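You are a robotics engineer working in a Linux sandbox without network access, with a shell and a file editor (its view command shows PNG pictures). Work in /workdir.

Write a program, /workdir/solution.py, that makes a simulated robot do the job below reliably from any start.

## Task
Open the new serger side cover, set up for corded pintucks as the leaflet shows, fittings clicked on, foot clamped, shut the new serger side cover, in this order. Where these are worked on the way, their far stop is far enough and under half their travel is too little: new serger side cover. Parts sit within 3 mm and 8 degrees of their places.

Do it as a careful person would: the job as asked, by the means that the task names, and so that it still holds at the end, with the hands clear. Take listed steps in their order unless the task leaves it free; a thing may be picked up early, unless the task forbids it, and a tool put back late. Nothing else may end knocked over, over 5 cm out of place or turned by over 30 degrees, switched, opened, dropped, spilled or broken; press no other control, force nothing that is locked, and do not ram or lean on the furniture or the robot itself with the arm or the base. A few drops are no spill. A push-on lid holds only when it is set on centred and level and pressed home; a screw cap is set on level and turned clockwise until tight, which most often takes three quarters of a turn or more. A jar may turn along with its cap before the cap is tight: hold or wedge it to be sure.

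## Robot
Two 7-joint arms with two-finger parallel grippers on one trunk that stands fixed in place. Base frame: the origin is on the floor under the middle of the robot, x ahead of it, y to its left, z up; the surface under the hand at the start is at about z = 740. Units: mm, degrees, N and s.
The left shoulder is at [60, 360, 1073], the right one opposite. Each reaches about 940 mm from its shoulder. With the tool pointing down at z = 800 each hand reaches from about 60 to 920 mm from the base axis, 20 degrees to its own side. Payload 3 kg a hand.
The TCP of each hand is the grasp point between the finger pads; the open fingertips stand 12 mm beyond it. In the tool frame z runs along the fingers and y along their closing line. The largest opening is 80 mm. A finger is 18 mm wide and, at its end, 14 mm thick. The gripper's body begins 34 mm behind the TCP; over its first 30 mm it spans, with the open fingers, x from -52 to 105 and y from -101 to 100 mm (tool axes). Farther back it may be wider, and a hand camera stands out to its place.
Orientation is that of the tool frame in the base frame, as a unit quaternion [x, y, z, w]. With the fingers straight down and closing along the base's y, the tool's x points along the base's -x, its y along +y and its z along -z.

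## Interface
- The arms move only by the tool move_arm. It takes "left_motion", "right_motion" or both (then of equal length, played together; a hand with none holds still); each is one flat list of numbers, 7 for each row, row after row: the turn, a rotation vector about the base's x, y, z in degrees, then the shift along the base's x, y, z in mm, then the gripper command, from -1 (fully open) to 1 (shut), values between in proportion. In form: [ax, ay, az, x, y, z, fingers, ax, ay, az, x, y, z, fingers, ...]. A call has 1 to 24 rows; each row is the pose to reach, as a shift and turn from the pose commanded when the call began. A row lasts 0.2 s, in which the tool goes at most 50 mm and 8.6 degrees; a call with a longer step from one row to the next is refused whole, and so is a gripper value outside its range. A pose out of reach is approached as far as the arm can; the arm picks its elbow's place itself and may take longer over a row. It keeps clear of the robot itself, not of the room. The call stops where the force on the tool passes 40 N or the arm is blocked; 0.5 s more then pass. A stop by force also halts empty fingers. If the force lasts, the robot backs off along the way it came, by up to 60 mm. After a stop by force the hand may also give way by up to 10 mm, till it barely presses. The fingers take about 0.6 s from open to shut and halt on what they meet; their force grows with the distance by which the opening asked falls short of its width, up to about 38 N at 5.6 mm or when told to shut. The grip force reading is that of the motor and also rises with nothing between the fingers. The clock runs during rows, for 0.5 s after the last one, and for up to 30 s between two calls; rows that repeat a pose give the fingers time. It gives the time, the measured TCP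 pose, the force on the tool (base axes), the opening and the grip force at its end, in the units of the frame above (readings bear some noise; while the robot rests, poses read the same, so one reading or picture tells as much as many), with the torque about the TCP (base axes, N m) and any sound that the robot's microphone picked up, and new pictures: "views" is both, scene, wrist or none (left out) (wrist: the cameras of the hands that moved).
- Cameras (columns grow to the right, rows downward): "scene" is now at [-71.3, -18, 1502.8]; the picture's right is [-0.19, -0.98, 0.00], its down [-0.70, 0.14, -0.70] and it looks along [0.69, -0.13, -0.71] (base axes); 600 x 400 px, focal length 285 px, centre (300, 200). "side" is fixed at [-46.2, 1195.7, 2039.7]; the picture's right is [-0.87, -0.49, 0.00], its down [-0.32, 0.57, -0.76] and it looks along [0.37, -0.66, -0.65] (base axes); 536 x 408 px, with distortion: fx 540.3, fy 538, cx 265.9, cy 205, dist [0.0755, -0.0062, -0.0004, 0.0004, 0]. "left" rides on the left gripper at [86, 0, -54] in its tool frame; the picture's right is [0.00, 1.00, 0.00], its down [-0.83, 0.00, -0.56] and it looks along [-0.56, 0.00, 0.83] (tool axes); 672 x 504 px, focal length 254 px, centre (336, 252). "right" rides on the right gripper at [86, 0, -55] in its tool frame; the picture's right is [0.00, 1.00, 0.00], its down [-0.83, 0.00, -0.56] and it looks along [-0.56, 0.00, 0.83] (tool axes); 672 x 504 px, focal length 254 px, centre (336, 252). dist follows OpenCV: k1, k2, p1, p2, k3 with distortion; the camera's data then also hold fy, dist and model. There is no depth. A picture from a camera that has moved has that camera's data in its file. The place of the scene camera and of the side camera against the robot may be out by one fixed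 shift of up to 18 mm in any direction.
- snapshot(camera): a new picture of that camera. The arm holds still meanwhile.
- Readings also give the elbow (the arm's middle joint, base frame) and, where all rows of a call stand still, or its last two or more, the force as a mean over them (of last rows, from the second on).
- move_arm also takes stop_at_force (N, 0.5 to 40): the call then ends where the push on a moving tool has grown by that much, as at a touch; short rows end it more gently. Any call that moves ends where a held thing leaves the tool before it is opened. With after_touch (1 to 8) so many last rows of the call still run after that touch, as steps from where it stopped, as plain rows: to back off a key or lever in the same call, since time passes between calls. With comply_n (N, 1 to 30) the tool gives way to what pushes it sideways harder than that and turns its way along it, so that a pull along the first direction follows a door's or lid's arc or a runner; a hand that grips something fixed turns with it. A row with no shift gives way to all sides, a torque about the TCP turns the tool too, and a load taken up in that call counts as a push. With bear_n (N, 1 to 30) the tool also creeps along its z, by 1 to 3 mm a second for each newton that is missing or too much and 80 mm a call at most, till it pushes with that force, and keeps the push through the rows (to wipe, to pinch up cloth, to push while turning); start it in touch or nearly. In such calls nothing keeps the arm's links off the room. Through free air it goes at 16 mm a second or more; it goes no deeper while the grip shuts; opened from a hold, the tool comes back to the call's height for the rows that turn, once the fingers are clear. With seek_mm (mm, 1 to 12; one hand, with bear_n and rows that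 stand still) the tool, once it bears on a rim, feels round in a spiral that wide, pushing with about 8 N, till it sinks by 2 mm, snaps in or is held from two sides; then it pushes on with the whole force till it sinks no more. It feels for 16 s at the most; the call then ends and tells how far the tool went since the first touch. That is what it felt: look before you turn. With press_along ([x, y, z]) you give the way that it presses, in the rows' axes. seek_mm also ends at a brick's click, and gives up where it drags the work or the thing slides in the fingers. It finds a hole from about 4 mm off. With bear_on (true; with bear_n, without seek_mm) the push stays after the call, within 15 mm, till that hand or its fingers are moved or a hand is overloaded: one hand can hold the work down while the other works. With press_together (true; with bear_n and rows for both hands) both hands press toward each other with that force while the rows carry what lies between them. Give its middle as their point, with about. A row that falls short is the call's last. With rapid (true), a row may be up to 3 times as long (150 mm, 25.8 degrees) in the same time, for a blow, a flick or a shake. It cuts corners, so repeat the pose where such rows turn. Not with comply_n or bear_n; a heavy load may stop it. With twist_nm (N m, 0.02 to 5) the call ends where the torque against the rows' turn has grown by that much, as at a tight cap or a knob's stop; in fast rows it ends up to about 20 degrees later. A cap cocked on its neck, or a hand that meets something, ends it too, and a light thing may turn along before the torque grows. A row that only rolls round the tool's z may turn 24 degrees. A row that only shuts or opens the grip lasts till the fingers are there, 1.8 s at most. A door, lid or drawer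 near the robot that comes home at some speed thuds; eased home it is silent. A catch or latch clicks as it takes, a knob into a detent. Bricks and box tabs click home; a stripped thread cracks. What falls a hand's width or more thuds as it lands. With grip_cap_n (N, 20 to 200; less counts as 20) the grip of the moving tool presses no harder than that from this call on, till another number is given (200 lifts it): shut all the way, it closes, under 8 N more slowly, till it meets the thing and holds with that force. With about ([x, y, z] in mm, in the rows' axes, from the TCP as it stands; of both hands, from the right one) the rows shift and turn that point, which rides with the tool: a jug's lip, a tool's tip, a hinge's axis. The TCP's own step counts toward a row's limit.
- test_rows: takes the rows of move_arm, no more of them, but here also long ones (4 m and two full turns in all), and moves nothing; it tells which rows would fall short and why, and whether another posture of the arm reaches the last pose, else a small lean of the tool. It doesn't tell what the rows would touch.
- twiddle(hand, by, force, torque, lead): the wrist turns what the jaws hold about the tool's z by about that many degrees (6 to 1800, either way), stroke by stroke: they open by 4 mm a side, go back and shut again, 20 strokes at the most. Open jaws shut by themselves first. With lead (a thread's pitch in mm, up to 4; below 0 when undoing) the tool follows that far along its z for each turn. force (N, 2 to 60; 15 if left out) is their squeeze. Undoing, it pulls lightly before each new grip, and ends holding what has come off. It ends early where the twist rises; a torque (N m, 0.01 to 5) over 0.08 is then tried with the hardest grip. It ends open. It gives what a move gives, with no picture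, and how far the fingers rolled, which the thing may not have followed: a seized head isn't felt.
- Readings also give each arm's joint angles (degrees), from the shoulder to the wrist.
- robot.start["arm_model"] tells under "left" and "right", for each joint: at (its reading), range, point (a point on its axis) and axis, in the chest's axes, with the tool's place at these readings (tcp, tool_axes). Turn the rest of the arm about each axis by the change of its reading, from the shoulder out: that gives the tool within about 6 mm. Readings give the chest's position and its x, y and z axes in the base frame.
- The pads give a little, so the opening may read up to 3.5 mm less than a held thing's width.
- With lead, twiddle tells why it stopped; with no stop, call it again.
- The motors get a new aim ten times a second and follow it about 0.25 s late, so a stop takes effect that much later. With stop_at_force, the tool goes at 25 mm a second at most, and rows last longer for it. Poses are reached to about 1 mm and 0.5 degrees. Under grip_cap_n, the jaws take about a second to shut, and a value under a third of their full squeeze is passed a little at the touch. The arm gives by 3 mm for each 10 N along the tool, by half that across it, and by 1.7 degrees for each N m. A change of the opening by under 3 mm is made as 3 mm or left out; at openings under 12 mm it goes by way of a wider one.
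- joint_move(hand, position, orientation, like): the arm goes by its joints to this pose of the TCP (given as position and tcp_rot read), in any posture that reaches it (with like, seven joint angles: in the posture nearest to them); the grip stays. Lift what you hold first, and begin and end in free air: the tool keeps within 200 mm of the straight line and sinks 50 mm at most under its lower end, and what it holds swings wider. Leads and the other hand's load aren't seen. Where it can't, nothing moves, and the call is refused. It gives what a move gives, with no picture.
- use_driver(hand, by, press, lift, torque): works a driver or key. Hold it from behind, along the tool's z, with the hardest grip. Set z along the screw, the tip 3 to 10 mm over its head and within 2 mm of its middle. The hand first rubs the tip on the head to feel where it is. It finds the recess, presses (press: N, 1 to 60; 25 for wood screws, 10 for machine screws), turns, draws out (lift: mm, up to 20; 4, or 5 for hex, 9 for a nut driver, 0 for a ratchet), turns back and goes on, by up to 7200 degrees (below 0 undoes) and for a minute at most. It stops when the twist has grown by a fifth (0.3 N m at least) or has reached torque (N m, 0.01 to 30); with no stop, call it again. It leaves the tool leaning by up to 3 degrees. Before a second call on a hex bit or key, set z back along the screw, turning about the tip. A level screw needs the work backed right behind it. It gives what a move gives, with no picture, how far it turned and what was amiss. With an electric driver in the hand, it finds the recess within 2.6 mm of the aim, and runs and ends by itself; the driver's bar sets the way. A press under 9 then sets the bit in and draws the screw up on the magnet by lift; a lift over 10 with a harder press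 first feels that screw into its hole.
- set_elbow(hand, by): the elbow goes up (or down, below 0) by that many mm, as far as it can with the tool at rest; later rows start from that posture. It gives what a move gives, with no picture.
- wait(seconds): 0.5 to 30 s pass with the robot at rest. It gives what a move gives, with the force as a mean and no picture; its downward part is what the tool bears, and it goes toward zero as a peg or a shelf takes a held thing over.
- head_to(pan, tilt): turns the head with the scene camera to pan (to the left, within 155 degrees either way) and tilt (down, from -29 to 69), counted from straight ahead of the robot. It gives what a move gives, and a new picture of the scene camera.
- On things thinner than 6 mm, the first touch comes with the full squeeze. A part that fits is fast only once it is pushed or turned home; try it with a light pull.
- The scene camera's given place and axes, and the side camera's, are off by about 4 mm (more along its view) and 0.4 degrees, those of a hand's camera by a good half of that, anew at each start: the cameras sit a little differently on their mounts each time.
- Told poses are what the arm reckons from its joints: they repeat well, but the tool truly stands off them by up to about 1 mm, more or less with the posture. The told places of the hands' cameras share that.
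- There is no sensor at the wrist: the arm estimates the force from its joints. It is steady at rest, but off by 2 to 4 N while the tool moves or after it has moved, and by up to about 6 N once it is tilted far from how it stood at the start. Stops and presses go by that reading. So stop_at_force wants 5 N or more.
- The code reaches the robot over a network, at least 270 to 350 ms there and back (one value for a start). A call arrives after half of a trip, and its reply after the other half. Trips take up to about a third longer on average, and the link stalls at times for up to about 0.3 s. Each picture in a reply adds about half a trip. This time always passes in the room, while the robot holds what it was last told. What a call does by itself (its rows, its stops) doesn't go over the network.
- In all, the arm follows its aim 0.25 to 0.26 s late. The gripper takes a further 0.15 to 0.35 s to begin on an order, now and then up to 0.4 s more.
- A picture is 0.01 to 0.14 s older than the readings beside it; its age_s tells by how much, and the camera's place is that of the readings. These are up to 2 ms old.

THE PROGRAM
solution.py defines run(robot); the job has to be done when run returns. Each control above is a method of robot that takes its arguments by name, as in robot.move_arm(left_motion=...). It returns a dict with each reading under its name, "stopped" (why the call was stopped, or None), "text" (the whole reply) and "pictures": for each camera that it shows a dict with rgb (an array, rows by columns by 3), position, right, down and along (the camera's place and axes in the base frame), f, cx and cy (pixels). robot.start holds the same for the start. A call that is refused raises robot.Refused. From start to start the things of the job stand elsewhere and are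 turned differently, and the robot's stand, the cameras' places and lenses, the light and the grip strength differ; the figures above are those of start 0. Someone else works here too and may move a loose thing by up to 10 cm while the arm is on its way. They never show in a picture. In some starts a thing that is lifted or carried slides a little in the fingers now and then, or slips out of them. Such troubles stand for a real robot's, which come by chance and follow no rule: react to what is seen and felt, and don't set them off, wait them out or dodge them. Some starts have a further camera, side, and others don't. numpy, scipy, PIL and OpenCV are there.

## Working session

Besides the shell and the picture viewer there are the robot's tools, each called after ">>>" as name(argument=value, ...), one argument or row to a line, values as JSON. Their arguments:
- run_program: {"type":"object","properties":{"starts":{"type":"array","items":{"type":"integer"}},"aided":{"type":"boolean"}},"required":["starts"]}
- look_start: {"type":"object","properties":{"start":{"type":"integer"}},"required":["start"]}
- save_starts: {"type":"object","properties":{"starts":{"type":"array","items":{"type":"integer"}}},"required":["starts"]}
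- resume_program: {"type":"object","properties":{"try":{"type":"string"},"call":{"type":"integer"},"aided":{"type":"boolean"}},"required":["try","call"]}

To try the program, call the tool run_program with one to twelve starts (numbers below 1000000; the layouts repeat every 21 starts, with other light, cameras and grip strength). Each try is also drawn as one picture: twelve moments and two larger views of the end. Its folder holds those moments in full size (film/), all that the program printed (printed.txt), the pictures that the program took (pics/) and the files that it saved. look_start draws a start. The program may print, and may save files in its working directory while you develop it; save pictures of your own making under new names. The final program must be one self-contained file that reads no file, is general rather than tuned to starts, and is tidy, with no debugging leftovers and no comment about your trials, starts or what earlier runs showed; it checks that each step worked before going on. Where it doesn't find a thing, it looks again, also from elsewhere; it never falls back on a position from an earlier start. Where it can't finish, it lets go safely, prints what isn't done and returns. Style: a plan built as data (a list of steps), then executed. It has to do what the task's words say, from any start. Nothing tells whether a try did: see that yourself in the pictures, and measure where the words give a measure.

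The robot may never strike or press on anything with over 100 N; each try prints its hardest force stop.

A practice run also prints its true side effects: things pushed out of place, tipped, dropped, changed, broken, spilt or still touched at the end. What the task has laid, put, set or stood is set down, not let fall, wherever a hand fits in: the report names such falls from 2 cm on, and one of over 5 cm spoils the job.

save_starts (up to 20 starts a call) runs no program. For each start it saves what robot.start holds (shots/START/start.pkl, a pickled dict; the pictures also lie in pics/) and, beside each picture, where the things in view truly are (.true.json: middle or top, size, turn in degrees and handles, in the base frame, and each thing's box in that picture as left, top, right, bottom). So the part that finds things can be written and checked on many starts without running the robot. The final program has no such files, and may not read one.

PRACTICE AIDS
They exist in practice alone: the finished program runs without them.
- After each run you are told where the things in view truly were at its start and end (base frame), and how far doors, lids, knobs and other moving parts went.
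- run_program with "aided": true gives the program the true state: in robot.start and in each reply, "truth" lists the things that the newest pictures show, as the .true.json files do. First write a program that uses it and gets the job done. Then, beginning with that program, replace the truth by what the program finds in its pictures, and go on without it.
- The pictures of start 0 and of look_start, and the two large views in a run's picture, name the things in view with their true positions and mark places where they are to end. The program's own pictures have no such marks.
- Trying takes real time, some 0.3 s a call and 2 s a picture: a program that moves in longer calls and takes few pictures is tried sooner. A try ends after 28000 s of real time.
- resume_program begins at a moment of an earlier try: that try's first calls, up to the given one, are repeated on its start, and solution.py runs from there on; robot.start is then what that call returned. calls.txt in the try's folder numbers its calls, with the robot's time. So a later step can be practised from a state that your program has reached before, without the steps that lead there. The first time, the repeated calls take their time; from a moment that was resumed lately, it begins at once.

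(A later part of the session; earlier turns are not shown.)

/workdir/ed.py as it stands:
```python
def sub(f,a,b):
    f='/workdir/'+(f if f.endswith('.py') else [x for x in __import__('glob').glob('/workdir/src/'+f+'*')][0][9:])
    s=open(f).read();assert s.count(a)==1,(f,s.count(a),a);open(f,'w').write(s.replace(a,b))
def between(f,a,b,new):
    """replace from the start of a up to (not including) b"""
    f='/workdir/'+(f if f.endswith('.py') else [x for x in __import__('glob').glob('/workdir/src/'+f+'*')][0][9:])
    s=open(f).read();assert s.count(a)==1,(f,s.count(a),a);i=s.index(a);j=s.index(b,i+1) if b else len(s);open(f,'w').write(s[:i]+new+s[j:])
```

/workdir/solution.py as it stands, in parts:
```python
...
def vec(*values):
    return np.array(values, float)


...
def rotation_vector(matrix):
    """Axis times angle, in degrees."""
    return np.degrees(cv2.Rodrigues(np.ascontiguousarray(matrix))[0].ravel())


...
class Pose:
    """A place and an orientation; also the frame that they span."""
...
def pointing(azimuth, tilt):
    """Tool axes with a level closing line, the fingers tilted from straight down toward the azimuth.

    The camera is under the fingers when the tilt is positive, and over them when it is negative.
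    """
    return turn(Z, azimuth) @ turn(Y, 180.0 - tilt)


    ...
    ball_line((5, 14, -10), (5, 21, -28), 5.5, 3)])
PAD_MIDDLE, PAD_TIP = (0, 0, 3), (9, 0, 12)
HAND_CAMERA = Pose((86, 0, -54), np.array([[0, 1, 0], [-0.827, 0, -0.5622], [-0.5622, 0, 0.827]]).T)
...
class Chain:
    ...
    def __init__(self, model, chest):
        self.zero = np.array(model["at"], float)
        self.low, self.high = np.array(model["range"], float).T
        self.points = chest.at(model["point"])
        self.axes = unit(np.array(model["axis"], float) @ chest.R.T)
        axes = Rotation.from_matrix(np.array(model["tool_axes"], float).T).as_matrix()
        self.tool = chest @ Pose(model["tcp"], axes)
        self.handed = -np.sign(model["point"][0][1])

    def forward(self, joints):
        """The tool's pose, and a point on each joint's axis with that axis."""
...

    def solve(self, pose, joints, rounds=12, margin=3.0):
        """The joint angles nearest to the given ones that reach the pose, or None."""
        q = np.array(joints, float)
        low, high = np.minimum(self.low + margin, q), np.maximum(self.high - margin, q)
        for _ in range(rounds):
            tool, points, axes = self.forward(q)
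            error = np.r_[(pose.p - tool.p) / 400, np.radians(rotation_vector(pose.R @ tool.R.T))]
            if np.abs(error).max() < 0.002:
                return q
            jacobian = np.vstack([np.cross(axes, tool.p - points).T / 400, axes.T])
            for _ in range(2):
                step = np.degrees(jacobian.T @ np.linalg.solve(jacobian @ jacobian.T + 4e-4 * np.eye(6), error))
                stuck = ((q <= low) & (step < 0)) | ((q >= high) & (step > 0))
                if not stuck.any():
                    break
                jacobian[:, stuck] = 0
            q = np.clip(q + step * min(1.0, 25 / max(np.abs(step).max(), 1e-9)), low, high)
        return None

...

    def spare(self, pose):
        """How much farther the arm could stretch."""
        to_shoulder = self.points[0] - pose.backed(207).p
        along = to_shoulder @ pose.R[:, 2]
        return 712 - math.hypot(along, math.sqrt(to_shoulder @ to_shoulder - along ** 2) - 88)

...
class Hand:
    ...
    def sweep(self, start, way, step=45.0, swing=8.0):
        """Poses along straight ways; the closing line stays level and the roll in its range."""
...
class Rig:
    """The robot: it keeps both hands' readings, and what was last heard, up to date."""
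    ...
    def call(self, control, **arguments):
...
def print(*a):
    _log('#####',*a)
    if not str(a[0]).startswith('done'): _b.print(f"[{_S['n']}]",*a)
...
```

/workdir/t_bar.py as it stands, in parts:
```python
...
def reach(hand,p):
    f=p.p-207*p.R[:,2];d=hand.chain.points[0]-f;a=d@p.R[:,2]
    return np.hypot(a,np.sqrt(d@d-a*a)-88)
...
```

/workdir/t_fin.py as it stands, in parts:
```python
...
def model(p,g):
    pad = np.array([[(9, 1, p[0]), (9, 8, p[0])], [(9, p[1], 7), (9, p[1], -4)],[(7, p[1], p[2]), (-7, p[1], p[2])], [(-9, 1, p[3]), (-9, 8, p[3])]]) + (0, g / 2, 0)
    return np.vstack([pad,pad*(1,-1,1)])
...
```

>>> run_program(
  starts=[0,1],
)

```text
start 0: the program ran to its end; ended at 386 s after 151 calls; force stops 0; side effects: none; picture: runs/029_start0/film.png
truly, at the start (base frame, mm): new serger side cover middle [479.0, 31.0, 809.0], turned to -0.0 degrees (shut 0.0, open 55.0); corded tuck foot middle [593.0, 250.0, 764.0], turned -81.0 degrees; cone holder middle [605.0, -250.0, 762.0], turned -110.0 degrees; serger cone middle [760.0, -444.0, 796.0], turned -95.0 degrees; cone holder middle [587.0, -406.0, 762.0], turned -95.0 degrees; serger cone middle [675.0, -543.0, 796.0], turned -88.0 degrees; cone holder middle [547.0, -521.0, 762.0], turned -95.0 degrees; serger cone middle [663.0, -399.0, 796.0], turned -106.0 degrees; cord reel middle [394.0, -301.0, 758.0], turned -106.0 degrees; pintuck guide middle [605.0, 200.0, 763.0], turned -81.0 degrees; reel cap middle [512.0, -310.0, 746.0], turned -103.0 degrees; thread bar middle [830.0, -279.0, 840.0], turned -177.0 degrees; new serger stitch length dial middle [622.0, -233.0, 962.0], turned to 90.0 degrees (shut 0.0, open 180.0); new serger hem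 selector middle [571.0, -182.0, 964.0], slid to -0.0 (shut 0.0, open 14.0); new serger presser foot lever middle [491.0, 98.0, 912.0], turned to 0.0 degrees (shut 0.0, open 50.0); new serger speed slider middle [526.0, -50.0, 959.0], slid to 0.0 (shut 0.0, open 20.0)
truly, at the end (base frame, mm): new serger side cover middle [479.0, 31.0, 809.0], turned to -0.0 degrees (shut 0.0, open 55.0); corded tuck foot middle [485.0, -17.0, 859.0], turned -70.0 degrees; cone holder middle [605.0, -250.0, 762.0], turned -110.0 degrees; serger cone middle [760.0, -444.0, 796.0], turned -95.0 degrees; cone holder middle [587.0, -406.0, 762.0], turned -95.0 degrees; serger cone middle [675.0, -543.0, 796.0], turned -88.0 degrees; cone holder middle [547.0, -521.0, 762.0], turned -95.0 degrees; serger cone middle [663.0, -399.0, 796.0], turned -106.0 degrees; cord reel middle [394.0, -301.0, 758.0], turned -106.0 degrees; pintuck guide middle [608.0, 201.0, 763.0], turned -82.0 degrees; reel cap middle [512.0, -310.0, 746.0], turned -103.0 degrees; thread bar middle [830.0, -279.0, 840.0], turned -177.0 degrees; new serger stitch length dial middle [622.0, -233.0, 962.0], turned to 90.0 degrees (shut 0.0, open 180.0); new serger hem selector middle [571.0, -182.0, 964.0], slid to -0.0 (shut 0.0, open 14.0); new serger presser foot lever middle [491.0, 98.0, 912.0], turned to 0.0 degrees (shut 0.0, open 50.0)
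truly, parts that move: new serger side cover turns from 0 (shut) to 55 (open) degrees: -0 at the start, -0 to -0 on the way, -0 at the end; new serger stitch length dial turns from 0 (shut) to 180 (open) degrees: 90 at the start, 90 to 90 on the way, 90 at the end; new serger hem selector slides from 0 (shut) to 14 (open) mm: -0 at the start, -0 to -0 on the way, -0 at the end; new serger presser foot lever turns from 0 (shut) to 50 (open) degrees: 0 at the start, 0 to 0 on the way, 0 at the end; new serger speed slider slides from 0 (shut) to 20 (open) mm: 0 at the start, 0 to 0 on the way, 0 at the end; new serger threading door turns from 0 (shut) to 85 (open) degrees: -0 at the start, -0 to -0 on the way, -0 at the end; new serger needle bar slides from 0 (shut) to 14 (open) mm: -0 at the start, -0 to -0 on the way, -0 at the end; new serger presser bar slides from 0 (shut) to 7 (open) mm: 0 at the start, 0 to 0 on the way, 0 at the end
[72] trouble: stand the guide ready, clear of the cover: no free place for the guide
[89] trouble: stand the guide ready, clear of the cover: no free place for the guide
[107] trouble: stand the guide ready, clear of the cover: no free place for the guide
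[126] trouble: stand the guide ready, clear of the cover: no free place for the guide
[144] trouble: stand the guide ready, clear of the cover: no free place for the guide
[151] not done: stand the guide ready, clear of the cover; open the side cover; slide the foot under the presser bar; clamp the foot with the lever; click the guide into its pocket; put a cone holder on the middle pin; put a cone holder on the left pin; put a cone holder on the right pin; put the yellow cone on the middle pin; put the orange cone on the left pin; put the blue cone on the right pin; put the cord reel on the front pin; click the cap on over the reel; stand the thread bar in the mast; turn the bar's long arm to the left and click it home; shut the side cover; take the hands clear
calls 151 cpu 36

start 1: the program ran to its end; ended at 136 s after 54 calls; force stops 0; side effects: none; picture: runs/029_start1/film.png
truly, at the start (base frame, mm): new serger side cover middle [479.0, 31.0, 809.0], turned to -0.0 degrees (shut 0.0, open 55.0); corded tuck foot middle [540.0, 351.0, 764.0], turned -122.0 degrees; cone holder middle [505.0, -313.0, 762.0], turned -121.0 degrees; serger cone middle [785.0, -312.0, 796.0], turned -88.0 degrees; cone holder middle [658.0, -373.0, 762.0], turned -93.0 degrees; serger cone middle [746.0, -524.0, 796.0], turned -126.0 degrees; cone holder middle [514.0, -512.0, 762.0], turned -77.0 degrees; serger cone middle [545.0, -224.0, 796.0], turned -102.0 degrees; cord reel middle [395.0, -276.0, 758.0], turned -111.0 degrees; pintuck guide middle [517.0, 305.0, 763.0], turned -122.0 degrees; reel cap middle [590.0, -345.0, 746.0], turned -56.0 degrees; thread bar middle [972.0, -294.0, 840.0], turned -154.0 degrees; new serger hem selector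 middle [571.0, -182.0, 964.0], slid to -0.0 (shut 0.0, open 14.0); new serger stitch length dial middle [622.0, -233.0, 962.0], turned to 90.0 degrees (shut 0.0, open 180.0); new serger presser foot lever middle [491.0, 98.0, 912.0], turned to 0.0 degrees (shut 0.0, open 50.0); new serger speed slider middle [526.0, -50.0, 959.0], slid to 0.0 (shut 0.0, open 20.0)
truly, at the end (base frame, mm): new serger side cover middle [479.0, 31.0, 809.0], turned to -0.0 degrees (shut 0.0, open 55.0); corded tuck foot middle [484.0, -17.0, 859.0], turned -70.0 degrees; cone holder middle [505.0, -313.0, 762.0], turned -121.0 degrees; serger cone middle [785.0, -312.0, 796.0], turned -88.0 degrees; cone holder middle [658.0, -373.0, 762.0], turned -93.0 degrees; serger cone middle [746.0, -524.0, 796.0], turned -126.0 degrees; cone holder middle [514.0, -512.0, 762.0], turned -77.0 degrees; serger cone middle [545.0, -224.0, 796.0], turned -102.0 degrees; cord reel middle [395.0, -276.0, 758.0], turned -111.0 degrees; pintuck guide middle [517.0, 305.0, 763.0], turned -122.0 degrees; reel cap middle [590.0, -345.0, 746.0], turned -56.0 degrees; thread bar middle [972.0, -294.0, 840.0], turned -154.0 degrees; new serger needle bar middle [515.0, -6.0, 891.0], slid to -0.0 (shut 0.0, open 14.0); new serger speed slider middle [526.0, -50.0, 959.0], slid to 0.0 (shut 0.0, open 20.0); new serger feed dog middle [514.0, -6.0, 850.0], slid to 0.0 (shut 0.0, open 5.0); new serger looper cover middle [482.0, -58.0, 810.0], turned to 0.0 degrees (shut 0.0, open 80.0)
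truly, parts that move: new serger side cover turns from 0 (shut) to 55 (open) degrees: -0 at the start, -0 to -0 on the way, -0 at the end; new serger hem selector slides from 0 (shut) to 14 (open) mm: -0 at the start, -0 to -0 on the way, -0 at the end; new serger stitch length dial turns from 0 (shut) to 180 (open) degrees: 90 at the start, 90 to 90 on the way, 90 at the end; new serger presser foot lever turns from 0 (shut) to 50 (open) degrees: 0 at the start, 0 to 0 on the way, 0 at the end; new serger speed slider slides from 0 (shut) to 20 (open) mm: 0 at the start, 0 to 0 on the way, 0 at the end; new serger threading door turns from 0 (shut) to 85 (open) degrees: -0 at the start, -0 to -0 on the way, -0 at the end; new serger needle bar slides from 0 (shut) to 14 (open) mm: -0 at the start, -0 to -0 on the way, -0 at the end; new serger presser bar slides from 0 (shut) to 7 (open) mm: 0 at the start, 0 to 0 on the way, 0 at the end
[54] trouble: stand the guide ready, clear of the cover: no way to look at the guide
[54] trouble: stand the guide ready, clear of the cover: no way to look at the guide
[54] trouble: stand the guide ready, clear of the cover: no way to look at the guide
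[54] trouble: stand the guide ready, clear of the cover: no way to look at the guide
[54] trouble: stand the guide ready, clear of the cover: no way to look at the guide
[54] not done: stand the guide ready, clear of the cover; open the side cover; slide the foot under the presser bar; clamp the foot with the lever; click the guide into its pocket; put a cone holder on the middle pin; put a cone holder on the left pin; put a cone holder on the right pin; put the yellow cone on the middle pin; put the orange cone on the left pin; put the blue cone on the right pin; put the cord reel on the front pin; click the cap on over the reel; stand the thread bar in the mast; turn the bar's long arm to the left and click it home; shut the side cover; take the hands clear
calls 54 cpu 86
```

```bash
cd /workdir && cat > lg.sh <<'E'
#!/bin/bash
# lg.sh RUN START [from] [to] : dev log between call numbers
awk -v a=${3:-0} -v b=${4:-99999} '{n=substr($1,2)+0; if($1!~/^\[/||(n>=a&&n<=b))print}' /workdir/runs/$1_start$2/log.txt | uniq | cut -c1-${W:-200}
E
chmod +x lg.sh; ./lg.sh 029 0 0 75 | grep -v "find .*True.*lean 0.0 [01]"; echo; ./lg.sh 029 1 28 54 | head -40
```

```text
[4 t8]   look left [430.3, 329.4, 1220.2] az -10 tilt 8 gap 80.2
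[6 t13]   look left [380.3, 90.4, 1199.1] az 15 tilt 22 gap 80.2
[8 t18]   look left [620.5, 230.1, 1220.7] az 20 tilt -20 gap 80.2
[10 t22]   look left [619.3, 439.5, 1200.2] az -60 tilt 10 gap 80.2
[12 t26]   look left [679.8, 299.7, 1200.1] az -105 tilt -8 gap 80.2
[14 t32]   call joint_move left [400.2, 379.8, 1249.9] F [-0.5, 0.0, -0.1] gap 80.2 []  
[16 t35]   look right [430.3, -449.8, 1219.1] az 5 tilt 8 gap 80.2
[18 t39]   look right [380.3, -190.5, 1199.9] az -5 tilt 22 gap 80.2
[20 t44]   look right [659.7, -380.6, 1220.3] az -30 tilt -20 gap 80.2
[22 t50]   look right [560.0, -749.9, 1200.4] az -20 tilt 10 gap 80.2
[24 t54]   look right [620.1, -619.9, 1200.1] az 60 tilt 10 gap 80.2
[26 t58]   look right [699.5, -500.0, 1199.5] az 105 tilt -8 gap 80.2
[28 t64]   call joint_move right [400.3, -450.4, 1250.0] F [-1.2, 1.4, 0.6] gap 80.2 []  
[28 t64]   serger ([518.3, 70.0, 0.0], 19.92)
[28 t64]   find guide True [126.0, 92.4, 756.0] yaw -98.0 lean 0.0 3.7s
[28 t64]   find bar True [135.0, -428.2, 750.0] yaw -17.2 lean 0.2 2.4s
[28 t64] ##### done: look the table over
[28 t64]   plan left [158.9, 80.5, 831.0] az 0 tilt 0 None 1.5s [6.0, -39.0, -6.0, 128.0, -4.0, 90.0, 1.0]
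[28 t64]   plan left [139.5, 87.5, 837.5] az 0 tilt 15 None 0.0s [6.0, -39.0, -6.0, 128.0, -4.0, 90.0, 1.0]
[28 t64]   plan left [140.9, 60.7, 831.0] az -45 tilt 0 None 0.0s [6.0, -39.0, -6.0, 128.0, -4.0, 90.0, 1.0]
[28 t64]   plan left [132.1, 79.3, 837.5] az -45 tilt 15 None 1.7s [6.0, -39.0, -6.0, 128.0, -4.0, 90.0, 1.0]
[28 t64]   plan left [114.1, 59.5, 831.0] az -90 tilt 0 None 1.8s [6.0, -39.0, -6.0, 128.0, -4.0, 90.0, 1.0]
[28 t64]   plan left [121.1, 78.8, 837.5] az -90 tilt 15 None 1.8s [6.0, -39.0, -6.0, 128.0, -4.0, 90.0, 1.0]
[33 t103]   look left [158.6, 80.6, 876.3] az 0 tilt -0 gap 80.2
[33 t103]   measure inspect guide True [125.7, 93.0, 756.0] yaw -101.7 lean 0.0 by [-0.5, 0.5, 0.0] [0.99]
[33 t103]   measure inspect foot True [131.9, 144.3, 760.0] yaw -100.8 lean 0.0 by [-0.3, 0.5, 0.0] [0.97]
[39 t123]   JOINTS left 9 [-23.0, 28.0, 29.0, 130.0, -107.0, 19.0, 113.0] -> [-26.0, 36.0, 32.0, 128.0, -117.0, 24.0, 119.0] model [-31.0, 38.0, 37.0, 128.0, -117.0, 27.0, 116.0]
[39 t123]   touch short 0.9 [125.9, 145.5, 773.3]
[40 t125]   grip (0,) 17.9
[41 t126]   look left [125.9, 145.4, 772.9] az 9 tilt 30 gap 17.9
[41 t126]   in hand ([0.2, -0.0, 0.8], [-0.1, 6.3, 0.1])
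[48 t143]   look left [-81.5, -70.1, 887.2] az 20 tilt 30 gap 17.9
[48 t143]   in hand ([0.1, 0.0, -0.2], [0.0, 4.0, -0.0])
[51 t148]   call move_arm left [-66.5, -71.0, 869.9] F [2.5, 0.4, 0.5] gap 17.9 [] stopped in row 6 (left hand): the force on the tool changed by as much as was asked; the c 
[52 t150]   call move_arm left [-66.5, -70.8, 869.9] F [2.1, 0.1, 0.4] gap 17.9 [] stopped in row 3 (left hand): the force on the tool changed by as much as was asked; the c 
[52 t150]   touch short 6.0 [-66.5, -70.8, 869.9]
[52 t150]   set_down height 2.0
[53 t151]   grip (28,) 27.7
[59 t161]   look left [-114.6, -69.4, 924.9] az 20 tilt -0 gap 80.2
[59 t161]   measure lay_foot foot True [-61.7, -70.8, 857.0] yaw -91.0 lean 0.3 by [-1.2, -0.5, 0.0] [0.94]
[59 t161] ##### done: lay the foot ready on the needle plate
[64 t174]   look left [158.2, 80.8, 830.9] az 0 tilt -0 gap 80.2
[64 t174]   measure inspect guide True [125.8, 92.9, 756.0] yaw -101.7 lean 0.0 by [0.1, -0.1, 0.0] [0.95]
[69 t188]   touch short 0.5 [124.8, 89.9, 770.9]
[70 t190]   grip (0,) 8.7
[71 t191]   look left [124.8, 89.9, 770.9] az -82 tilt 0 gap 8.7
[71 t191]   in hand ([-0.3, 0.1, 0.2], [0.0, 4.8, -0.0])
[72 t193] ##### trouble: stand the guide ready, clear of the cover: no free place for the guide
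[75 t200]   call move_arm left [126.0, 90.2, 771.0] F [0.6, 0.1, 1.9] gap 8.7 [] stopped in row 13 (left hand): the force on the tool changed by as much as was asked; the  
[75 t200]   touch short 3.2 [126.0, 90.2, 771.0]
[75 t200]   set_down height 0.1

[28 t63]   call joint_move right [400.0, -449.9, 1250.1] F [-0.1, 1.5, -1.5] gap 79.9 []  
[28 t63]   serger ([516.9, 70.3, 0.0], 20.14)
[28 t63]   find guide True [80.1, 220.6, 756.0] yaw -141.2 lean 0.0 3.5s
[28 t63]   find foot True [117.9, 255.3, 760.0] yaw -142.9 lean 0.0 1.4s
[28 t63]   find reel True [-234.2, -282.7, 740.0] yaw -20.1 lean 0.0 0.9s
[28 t63]   find cap True [-73.8, -415.3, 740.0] yaw -20.1 lean 0.0 0.5s
[28 t63]   find bar True [262.0, -508.0, 750.0] yaw 5.8 lean 0.5 2.5s
[28 t63]   find holder 1 True [-144.1, -355.9, 740.0] yaw -20.1 lean 0.0 0.9s
[28 t63]   find holder 2 True [-203.8, -545.4, 740.0] yaw -20.1 lean 0.0 0.9s
[28 t63]   find holder 3 True [-20.3, -464.3, 740.0] yaw -20.1 lean 0.0 0.9s
[28 t63]   find orange cone True [119.8, -450.7, 740.0] yaw -20.1 lean 0.0 0.7s
[28 t63]   find yellow cone True [10.4, -636.4, 740.0] yaw -20.1 lean 0.0 0.8s
[28 t63]   find blue cone True [-75.7, -286.0, 740.0] yaw -20.1 lean 0.0 0.8s
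[28 t63] ##### done: look the table over
[30 t89]   look left [112.7, 208.9, 831.0] az -0 tilt -0 gap 79.9
[30 t89]   measure inspect guide True [80.6, 220.8, 756.0] yaw -142.1 lean 0.0 by [0.4, 0.3, 0.0] [1.0]
[30 t89]   measure inspect foot True [118.8, 255.5, 760.0] yaw -142.3 lean 0.0 by [0.8, 0.5, 0.0] [0.82]
[35 t100]   touch short 0.1 [114.9, 260.4, 772.4]
[36 t102]   grip (0,) 17.6
[37 t103]   look left [115.0, 260.3, 772.4] az -32 tilt 30 gap 17.6
[37 t103]   in hand ([0.7, -0.0, 0.8], [-0.2, 8.7, 0.1])
[43 t119]   look left [-81.8, -70.4, 887.0] az 20 tilt 30 gap 17.6
[43 t119]   in hand ([0.0, 0.0, 0.1], [0.0, -0.6, -0.0])
[46 t123]   call move_arm left [-66.7, -70.8, 869.8] F [-1.0, 0.9, -1.3] gap 17.6 [] stopped in row 5 (left hand): the force on the tool changed by as much as was asked; the c 
[47 t125]   call move_arm left [-66.9, -70.8, 869.8] F [-0.3, 0.5, -0.5] gap 17.6 [] stopped in row 3 (left hand): the force on the tool changed by as much as was asked; the c 
[47 t125]   touch short 6.4 [-66.9, -70.8, 869.8]
[47 t125]   set_down height 2.4
[48 t126]   grip (28,) 27.7
[54 t136]   look left [-115.4, -70.0, 924.3] az 20 tilt 0 gap 79.9
[54 t136]   measure lay_foot foot True [-63.6, -70.7, 857.4] yaw -90.9 lean 0.3 by [-2.6, -0.9, 0.0] [0.9]
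[54 t136] ##### done: lay the foot ready on the needle plate
[54 t136]   plan left [113.4, 208.7, 831.0] az 0 tilt 0 None 1.1s [-72.0, -24.0, 117.0, 127.0, 30.0, 46.0, 46.0]
[54 t136]   plan left [94.1, 215.8, 837.5] az 0 tilt 15 None 1.0s [-72.0, -24.0, 117.0, 127.0, 30.0, 46.0, 46.0]
[54 t136]   plan left [95.3, 189.0, 831.0] az -45 tilt 0 None 1.1s [-72.0, -24.0, 117.0, 127.0, 30.0, 46.0, 46.0]
[54 t136]   plan left [86.6, 207.7, 837.5] az -45 tilt 15 None 1.2s [-72.0, -24.0, 117.0, 127.0, 30.0, 46.0, 46.0]
[54 t136]   plan left [68.5, 187.9, 831.0] az -90 tilt 0 None 1.2s [-72.0, -24.0, 117.0, 127.0, 30.0, 46.0, 46.0]
[54 t136]   plan left [75.6, 207.3, 837.5] az -90 tilt 15 None 1.3s [-72.0, -24.0, 117.0, 127.0, 30.0, 46.0, 46.0]
[54 t136]   plan left [113.4, 208.7, 876.0] az 0 tilt 0 None 1.0s [-72.0, -24.0, 117.0, 127.0, 30.0, 46.0, 46.0]
[54 t136]   plan left [83.1, 219.8, 881.0] az 0 tilt 15 None 0.9s [-72.0, -24.0, 117.0, 127.0, 30.0, 46.0, 46.0]
[54 t136]   plan left [95.3, 189.0, 876.0] az -45 tilt 0 None 1.0s [-72.0, -24.0, 117.0, 127.0, 30.0, 46.0, 46.0]
```

```bash
cd /workdir && python - <<'E'
from ed import *
between('b_body','''    def solve(self, pose''','''    def spare(''','''    def solve(self, pose, joints, ease=0.0):
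        """The joint angles nearest to the given ones that reach the pose, or None.

        The elbow first swings toward its most natural place, by up to `ease` degrees in any joint.
        """
        q = np.array(joints, float)
        low, high = np.minimum(self.low + 3, q), np.maximum(self.high - 3, q)
        for _ in range(14):
            tool, points, axes = self.forward(q)
            error = np.r_[(pose.p - tool.p) / 400, np.radians(rotation_vector(pose.R @ tool.R.T))]
            jacobian = np.vstack([np.cross(axes, tool.p - points).T / 400, axes.T])
            if ease:
                idle = np.linalg.svd(jacobian)[2][-1]
                swing = idle * (STRAIN * idle) @ (self.easiest - q) / ((STRAIN * idle) @ idle)
                q, ease = np.clip(q + swing * min(1.0, ease / (np.abs(swing).max() + 1e-9)), low, high), 0.0
                continue
            if np.abs(error).max() < 0.002:
                return q
            for _ in range(2):
                step = np.degrees(jacobian.T @ np.linalg.solve(jacobian @ jacobian.T + 4e-4 * np.eye(6), error))
                stuck = ((q <= low) & (step < 0)) | ((q >= high) & (step > 0))
                if not stuck.any():
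                    break
                jacobian[:, stuck] = 0
            q = np.clip(q + step * min(1.0, 25 / max(np.abs(step).max(), 1e-9)), low, high)
        return None

    def follow(self, poses, joints, ease=0.0):
        """The joint angles along a row of poses, or None if one is out of reach."""
        postures = []
        for pose in poses:
            joints = self.solve(pose, joints, ease)
            if joints is None:
                return None
            postures.append(joints)
        return postures

''')
sub('b_body','''                swing = idle * (STRAIN * idle) @ (self.easiest - q) / ((STRAIN * idle) @ idle)''','''                swing = idle * ((STRAIN * idle) @ (self.easiest - q) / ((STRAIN * idle) @ idle))''')
sub('b_body','''        self.handed = -np.sign(model["point"][0][1])
''','''        self.handed, self.easiest = -np.sign(model["point"][0][1]), (self.low + self.high) / 2
''')
sub('b_body','''PAD_MIDDLE, PAD_TIP''','''STRAIN = vec(0.1, 0.3, 1.0, 0.0, 0.3, 0.0, 0.05)
PAD_MIDDLE, PAD_TIP''')
E
cat src/[a-d]*.py > exp/j1.py; cat >> exp/j1.py <<'E'
def run(robot):
    rig=Rig(robot);h=rig.left
    def jm(p,q):
        t=rig.reply['time'];q0=h.joints
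        try: rig.call("joint_move",hand='left',position=p.p.tolist(),like=q.tolist(),orientation=Rotation.from_matrix(p.R).as_quat().tolist())
        except Trouble as e: print(e);return
        print(f"dq {np.abs(q-q0).max():.0f} t {rig.reply['time']-t:.2f} err",np.round(h.pose.p-p.p,1),np.round(rotation_vector(h.pose.R@p.R.T),1),np.round(h.joints-q,1),np.round(h.force),rig.halt)
        h.aim=h.pose
    def to(p,n):
        poses=h.sweep(h.pose,[p],20,6);Q=h.chain.follow(poses,h.joints,5)
        for k in np.linspace(-1,len(poses)-1,n+1)[1:].round().astype(int): jm(poses[k],Q[k])
    to(h.home,1)
    print(rig.reply['text'][-300:])
    to(Pose((450,400,1000),pointing(-30,30)),2)
    to(Pose((450,400,850),pointing(-30,30)),4)
    to(Pose((450,400,840),pointing(-30,30)),1)
    to(Pose((450,400,800),pointing(0,0)),2)
    to(Pose((450,400,760),pointing(0,0)),1)
    to(Pose((450,400,735),pointing(0,0)),1)
    print(rig.reply['text'][-500:])
    to(Pose((450,400,900),pointing(0,0)),1)
    to(Pose((420,380,1250),pointing(-150,0)),2)
E
cp exp/j1.py solution.py
```

```text
(no output)
```

>>> run_program(
  starts=[0],
)

```text
start 0: the program ran to its end; ended at 29 s after 15 calls; force stops 1, the hardest at 180 N; side effects: none; picture: runs/030_start0/film.png
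truly, at the start (base frame, mm): new serger side cover middle [479.0, 31.0, 809.0], turned to -0.0 degrees (shut 0.0, open 55.0); corded tuck foot middle [593.0, 250.0, 764.0], turned -81.0 degrees; cone holder middle [605.0, -250.0, 762.0], turned -110.0 degrees; serger cone middle [760.0, -444.0, 796.0], turned -95.0 degrees; cone holder middle [587.0, -406.0, 762.0], turned -95.0 degrees; serger cone middle [675.0, -543.0, 796.0], turned -88.0 degrees; cone holder middle [547.0, -521.0, 762.0], turned -95.0 degrees; serger cone middle [663.0, -399.0, 796.0], turned -106.0 degrees; cord reel middle [394.0, -301.0, 758.0], turned -106.0 degrees; pintuck guide middle [605.0, 200.0, 763.0], turned -81.0 degrees; reel cap middle [512.0, -310.0, 746.0], turned -103.0 degrees; thread bar middle [830.0, -279.0, 840.0], turned -177.0 degrees; new serger stitch length dial middle [622.0, -233.0, 962.0], turned to 90.0 degrees (shut 0.0, open 180.0); new serger hem selector middle [571.0, -182.0, 964.0], slid to -0.0 (shut 0.0, open 14.0); new serger presser foot lever middle [491.0, 98.0, 912.0], turned to 0.0 degrees (shut 0.0, open 50.0); new serger speed slider middle [526.0, -50.0, 959.0], slid to 0.0 (shut 0.0, open 20.0)
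truly, at the end (base frame, mm): new serger side cover middle [479.0, 31.0, 809.0], turned to -0.0 degrees (shut 0.0, open 55.0); corded tuck foot middle [593.0, 250.0, 764.0], turned -81.0 degrees; cone holder middle [605.0, -250.0, 762.0], turned -110.0 degrees; serger cone middle [760.0, -444.0, 796.0], turned -95.0 degrees; cone holder middle [587.0, -406.0, 762.0], turned -95.0 degrees; serger cone middle [675.0, -543.0, 796.0], turned -88.0 degrees; cone holder middle [547.0, -521.0, 762.0], turned -95.0 degrees; serger cone middle [663.0, -399.0, 796.0], turned -106.0 degrees; cord reel middle [394.0, -301.0, 758.0], turned -106.0 degrees; pintuck guide middle [605.0, 200.0, 763.0], turned -81.0 degrees; reel cap middle [512.0, -310.0, 746.0], turned -103.0 degrees; thread bar middle [830.0, -279.0, 840.0], turned -177.0 degrees; new serger stitch length dial middle [622.0, -233.0, 962.0], turned to 90.0 degrees (shut 0.0, open 180.0); new serger hem selector middle [571.0, -182.0, 964.0], slid to -0.0 (shut 0.0, open 14.0); new serger speed slider middle [526.0, -50.0, 959.0], slid to 0.0 (shut 0.0, open 20.0); new serger threading door middle [574.0, -181.0, 850.0], turned to -0.0 degrees (shut 0.0, open 85.0)
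truly, parts that move: new serger side cover turns from 0 (shut) to 55 (open) degrees: -0 at the start, -0 to -0 on the way, -0 at the end; new serger stitch length dial turns from 0 (shut) to 180 (open) degrees: 90 at the start, 90 to 90 on the way, 90 at the end; new serger hem selector slides from 0 (shut) to 14 (open) mm: -0 at the start, -0 to -0 on the way, -0 at the end; new serger presser foot lever turns from 0 (shut) to 50 (open) degrees: 0 at the start, 0 to 0 on the way, 0 at the end; new serger speed slider slides from 0 (shut) to 20 (open) mm: 0 at the start, 0 to 0 on the way, 0 at the end; new serger threading door turns from 0 (shut) to 85 (open) degrees: -0 at the start, -0 to -0 on the way, -0 at the end
[0.  0.1 0. ] [ 0.2  0.1 -0.1 -0.1 -0.1  0.2  0.2] [ 1. -0. -1.] None
t: [0.01, 0.02, -0.1]
right_finger_gap: 80.2
right_grip_force: 0.1
right_joint angles: [2.7, -13.0, 0.0, 116.4, -0.2, 76.7, 2.7]
right_elbow: [69.1, -360.1, 1399.0]
chest position: [0.1, 0.1, 1073.1]
chest axes: [[1.0, 0.0002, 0.0], [-0.0002, 1.0, 0.0], [0.0, 0.0, 1.0]]
head pan, tilt: [-11.0, 45.4]
dq 37 t 2.00 err [0.3 0.1 0.4] [ 0.1 -0.1 -0.2] [ 0.5  0.1 -0.4 -0.1 -0.5 -0.   0.2] [ 0.  0. -1.] None
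dq 40 t 2.00 err [-0.1 -0.5 -0.4] [ 0.1 -0.  -0.1] [ 0.8 -0.  -0.8  0.1 -0.9 -0.3  0.6] [1. 0. 0.] None
dq 15 t 1.50 err [ 0.4 -0.2  0. ] [ 0. -0. -0.] [-0.2  0.   0.1 -0.1  0.2  0.1 -0.3] [ 2.  0. -1.] None
dq 22 t 1.60 err [-0.1 -0.1  0.1] [-0.3 -0.1 -0. ] [ 0.6 -0.1 -0.9  0.1  0.   0.2 -0.3] [ 2. -0.  1.] None
dq 22 t 1.60 err [ 0.2 -0.5 -0.1] [ 0.3 -0.1 -0.2] [ 1.1  0.1 -0.9 -0.1  0.5 -0.3 -0.6] [ 0.  1. -0.] None
dq 15 t 1.40 err [ 0.4 -0.5  0. ] [ 0.3 -0.1 -0.2] [ 9.6  0.1 -9.4 -0.   0.5  0.1 -0.3] [ 1. -0.  0.] None
dq 5 t 1.30 err [ 0.4 -0.5  0.2] [ 0.3 -0.1 -0.2] [ 5.1 -0.  -4.9  0.   0.2  0.2 -0.1] [ 2.  0. -0.] None
dq 47 t 2.20 err [-0.3  0.1 -0.5] [0.  0.1 0. ] [ 1.6  0.1 -1.5  0.  -0.1  0.2  0.2] [-0.  0.  1.] None
dq 73 t 2.80 err [-0.5 -0.3  0. ] [-0.1  0.  -0.1] [-1.2 -0.1  1.   0.1 -0.7 -0.   0.3] [ 0. -0. -1.] None
dq 16 t 1.50 err [-0.2  0.1  0.5] [ 0.2 -0.  -0.1] [ 0.4 -0.1 -0.6  0.  -0.6  0.   0.5] [1. 1. 0.] None
dq 5 t 1.20 err [-0.5  0.  17.3] [ 0.   0.  -0.1] [ 0.8 -3.7 -0.7  1.2  0.1  2.5 -0.1] [-1.  0.  3.] stopped (left hand): the force on the tool passed its limit at 180 N (the readings are from after the stop); the commanded pose is now the measured one
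]
right_moment: [-0.09, -0.18, -0.28]
right_finger_gap: 80.2
right_grip_force: 0.0
right_joint angles: [2.7, -13.1, -0.1, 116.4, -0.2, 76.7, 2.7]
right_elbow: [69.1, -360.1, 1399.0]
chest position: [0.1, 0.1, 1073.1]
chest axes: [[1.0, 0.0, 0.0], [0.0, 1.0, 0.0], [0.0, 0.0, 1.0]]
head pan, tilt: [-11.0, 45.4]
stops so far: 1, the hardest at 180 N
stopped (left hand): the force on the tool passed its limit at 180 N (the readings are from after the stop); the commanded pose is now the measured one
dq 29 t 2.10 err [ 0.3  0.2 -0.1] [-0.2  0.1 -0.1] [ 3.6  0.1 -3.8 -0.3 -0.5  0.2  0.2] [ 0. -2. -2.] None
dq 76 t 2.90 err [-0.2 -0.1  0.1] [ 0.1 -0.2 -0. ] [ 1.1 -0.1 -0.9  0.  -0.6 -0.1  0.5] [-0. -1. -1.] None
dq 70 t 2.70 err [-0.5  0.   0. ] [-0.1 -0.1 -0.1] [ 2.  -0.2 -1.4  0.1 -0.7 -0.1  0.7] [-0. -0. -1.] None
```

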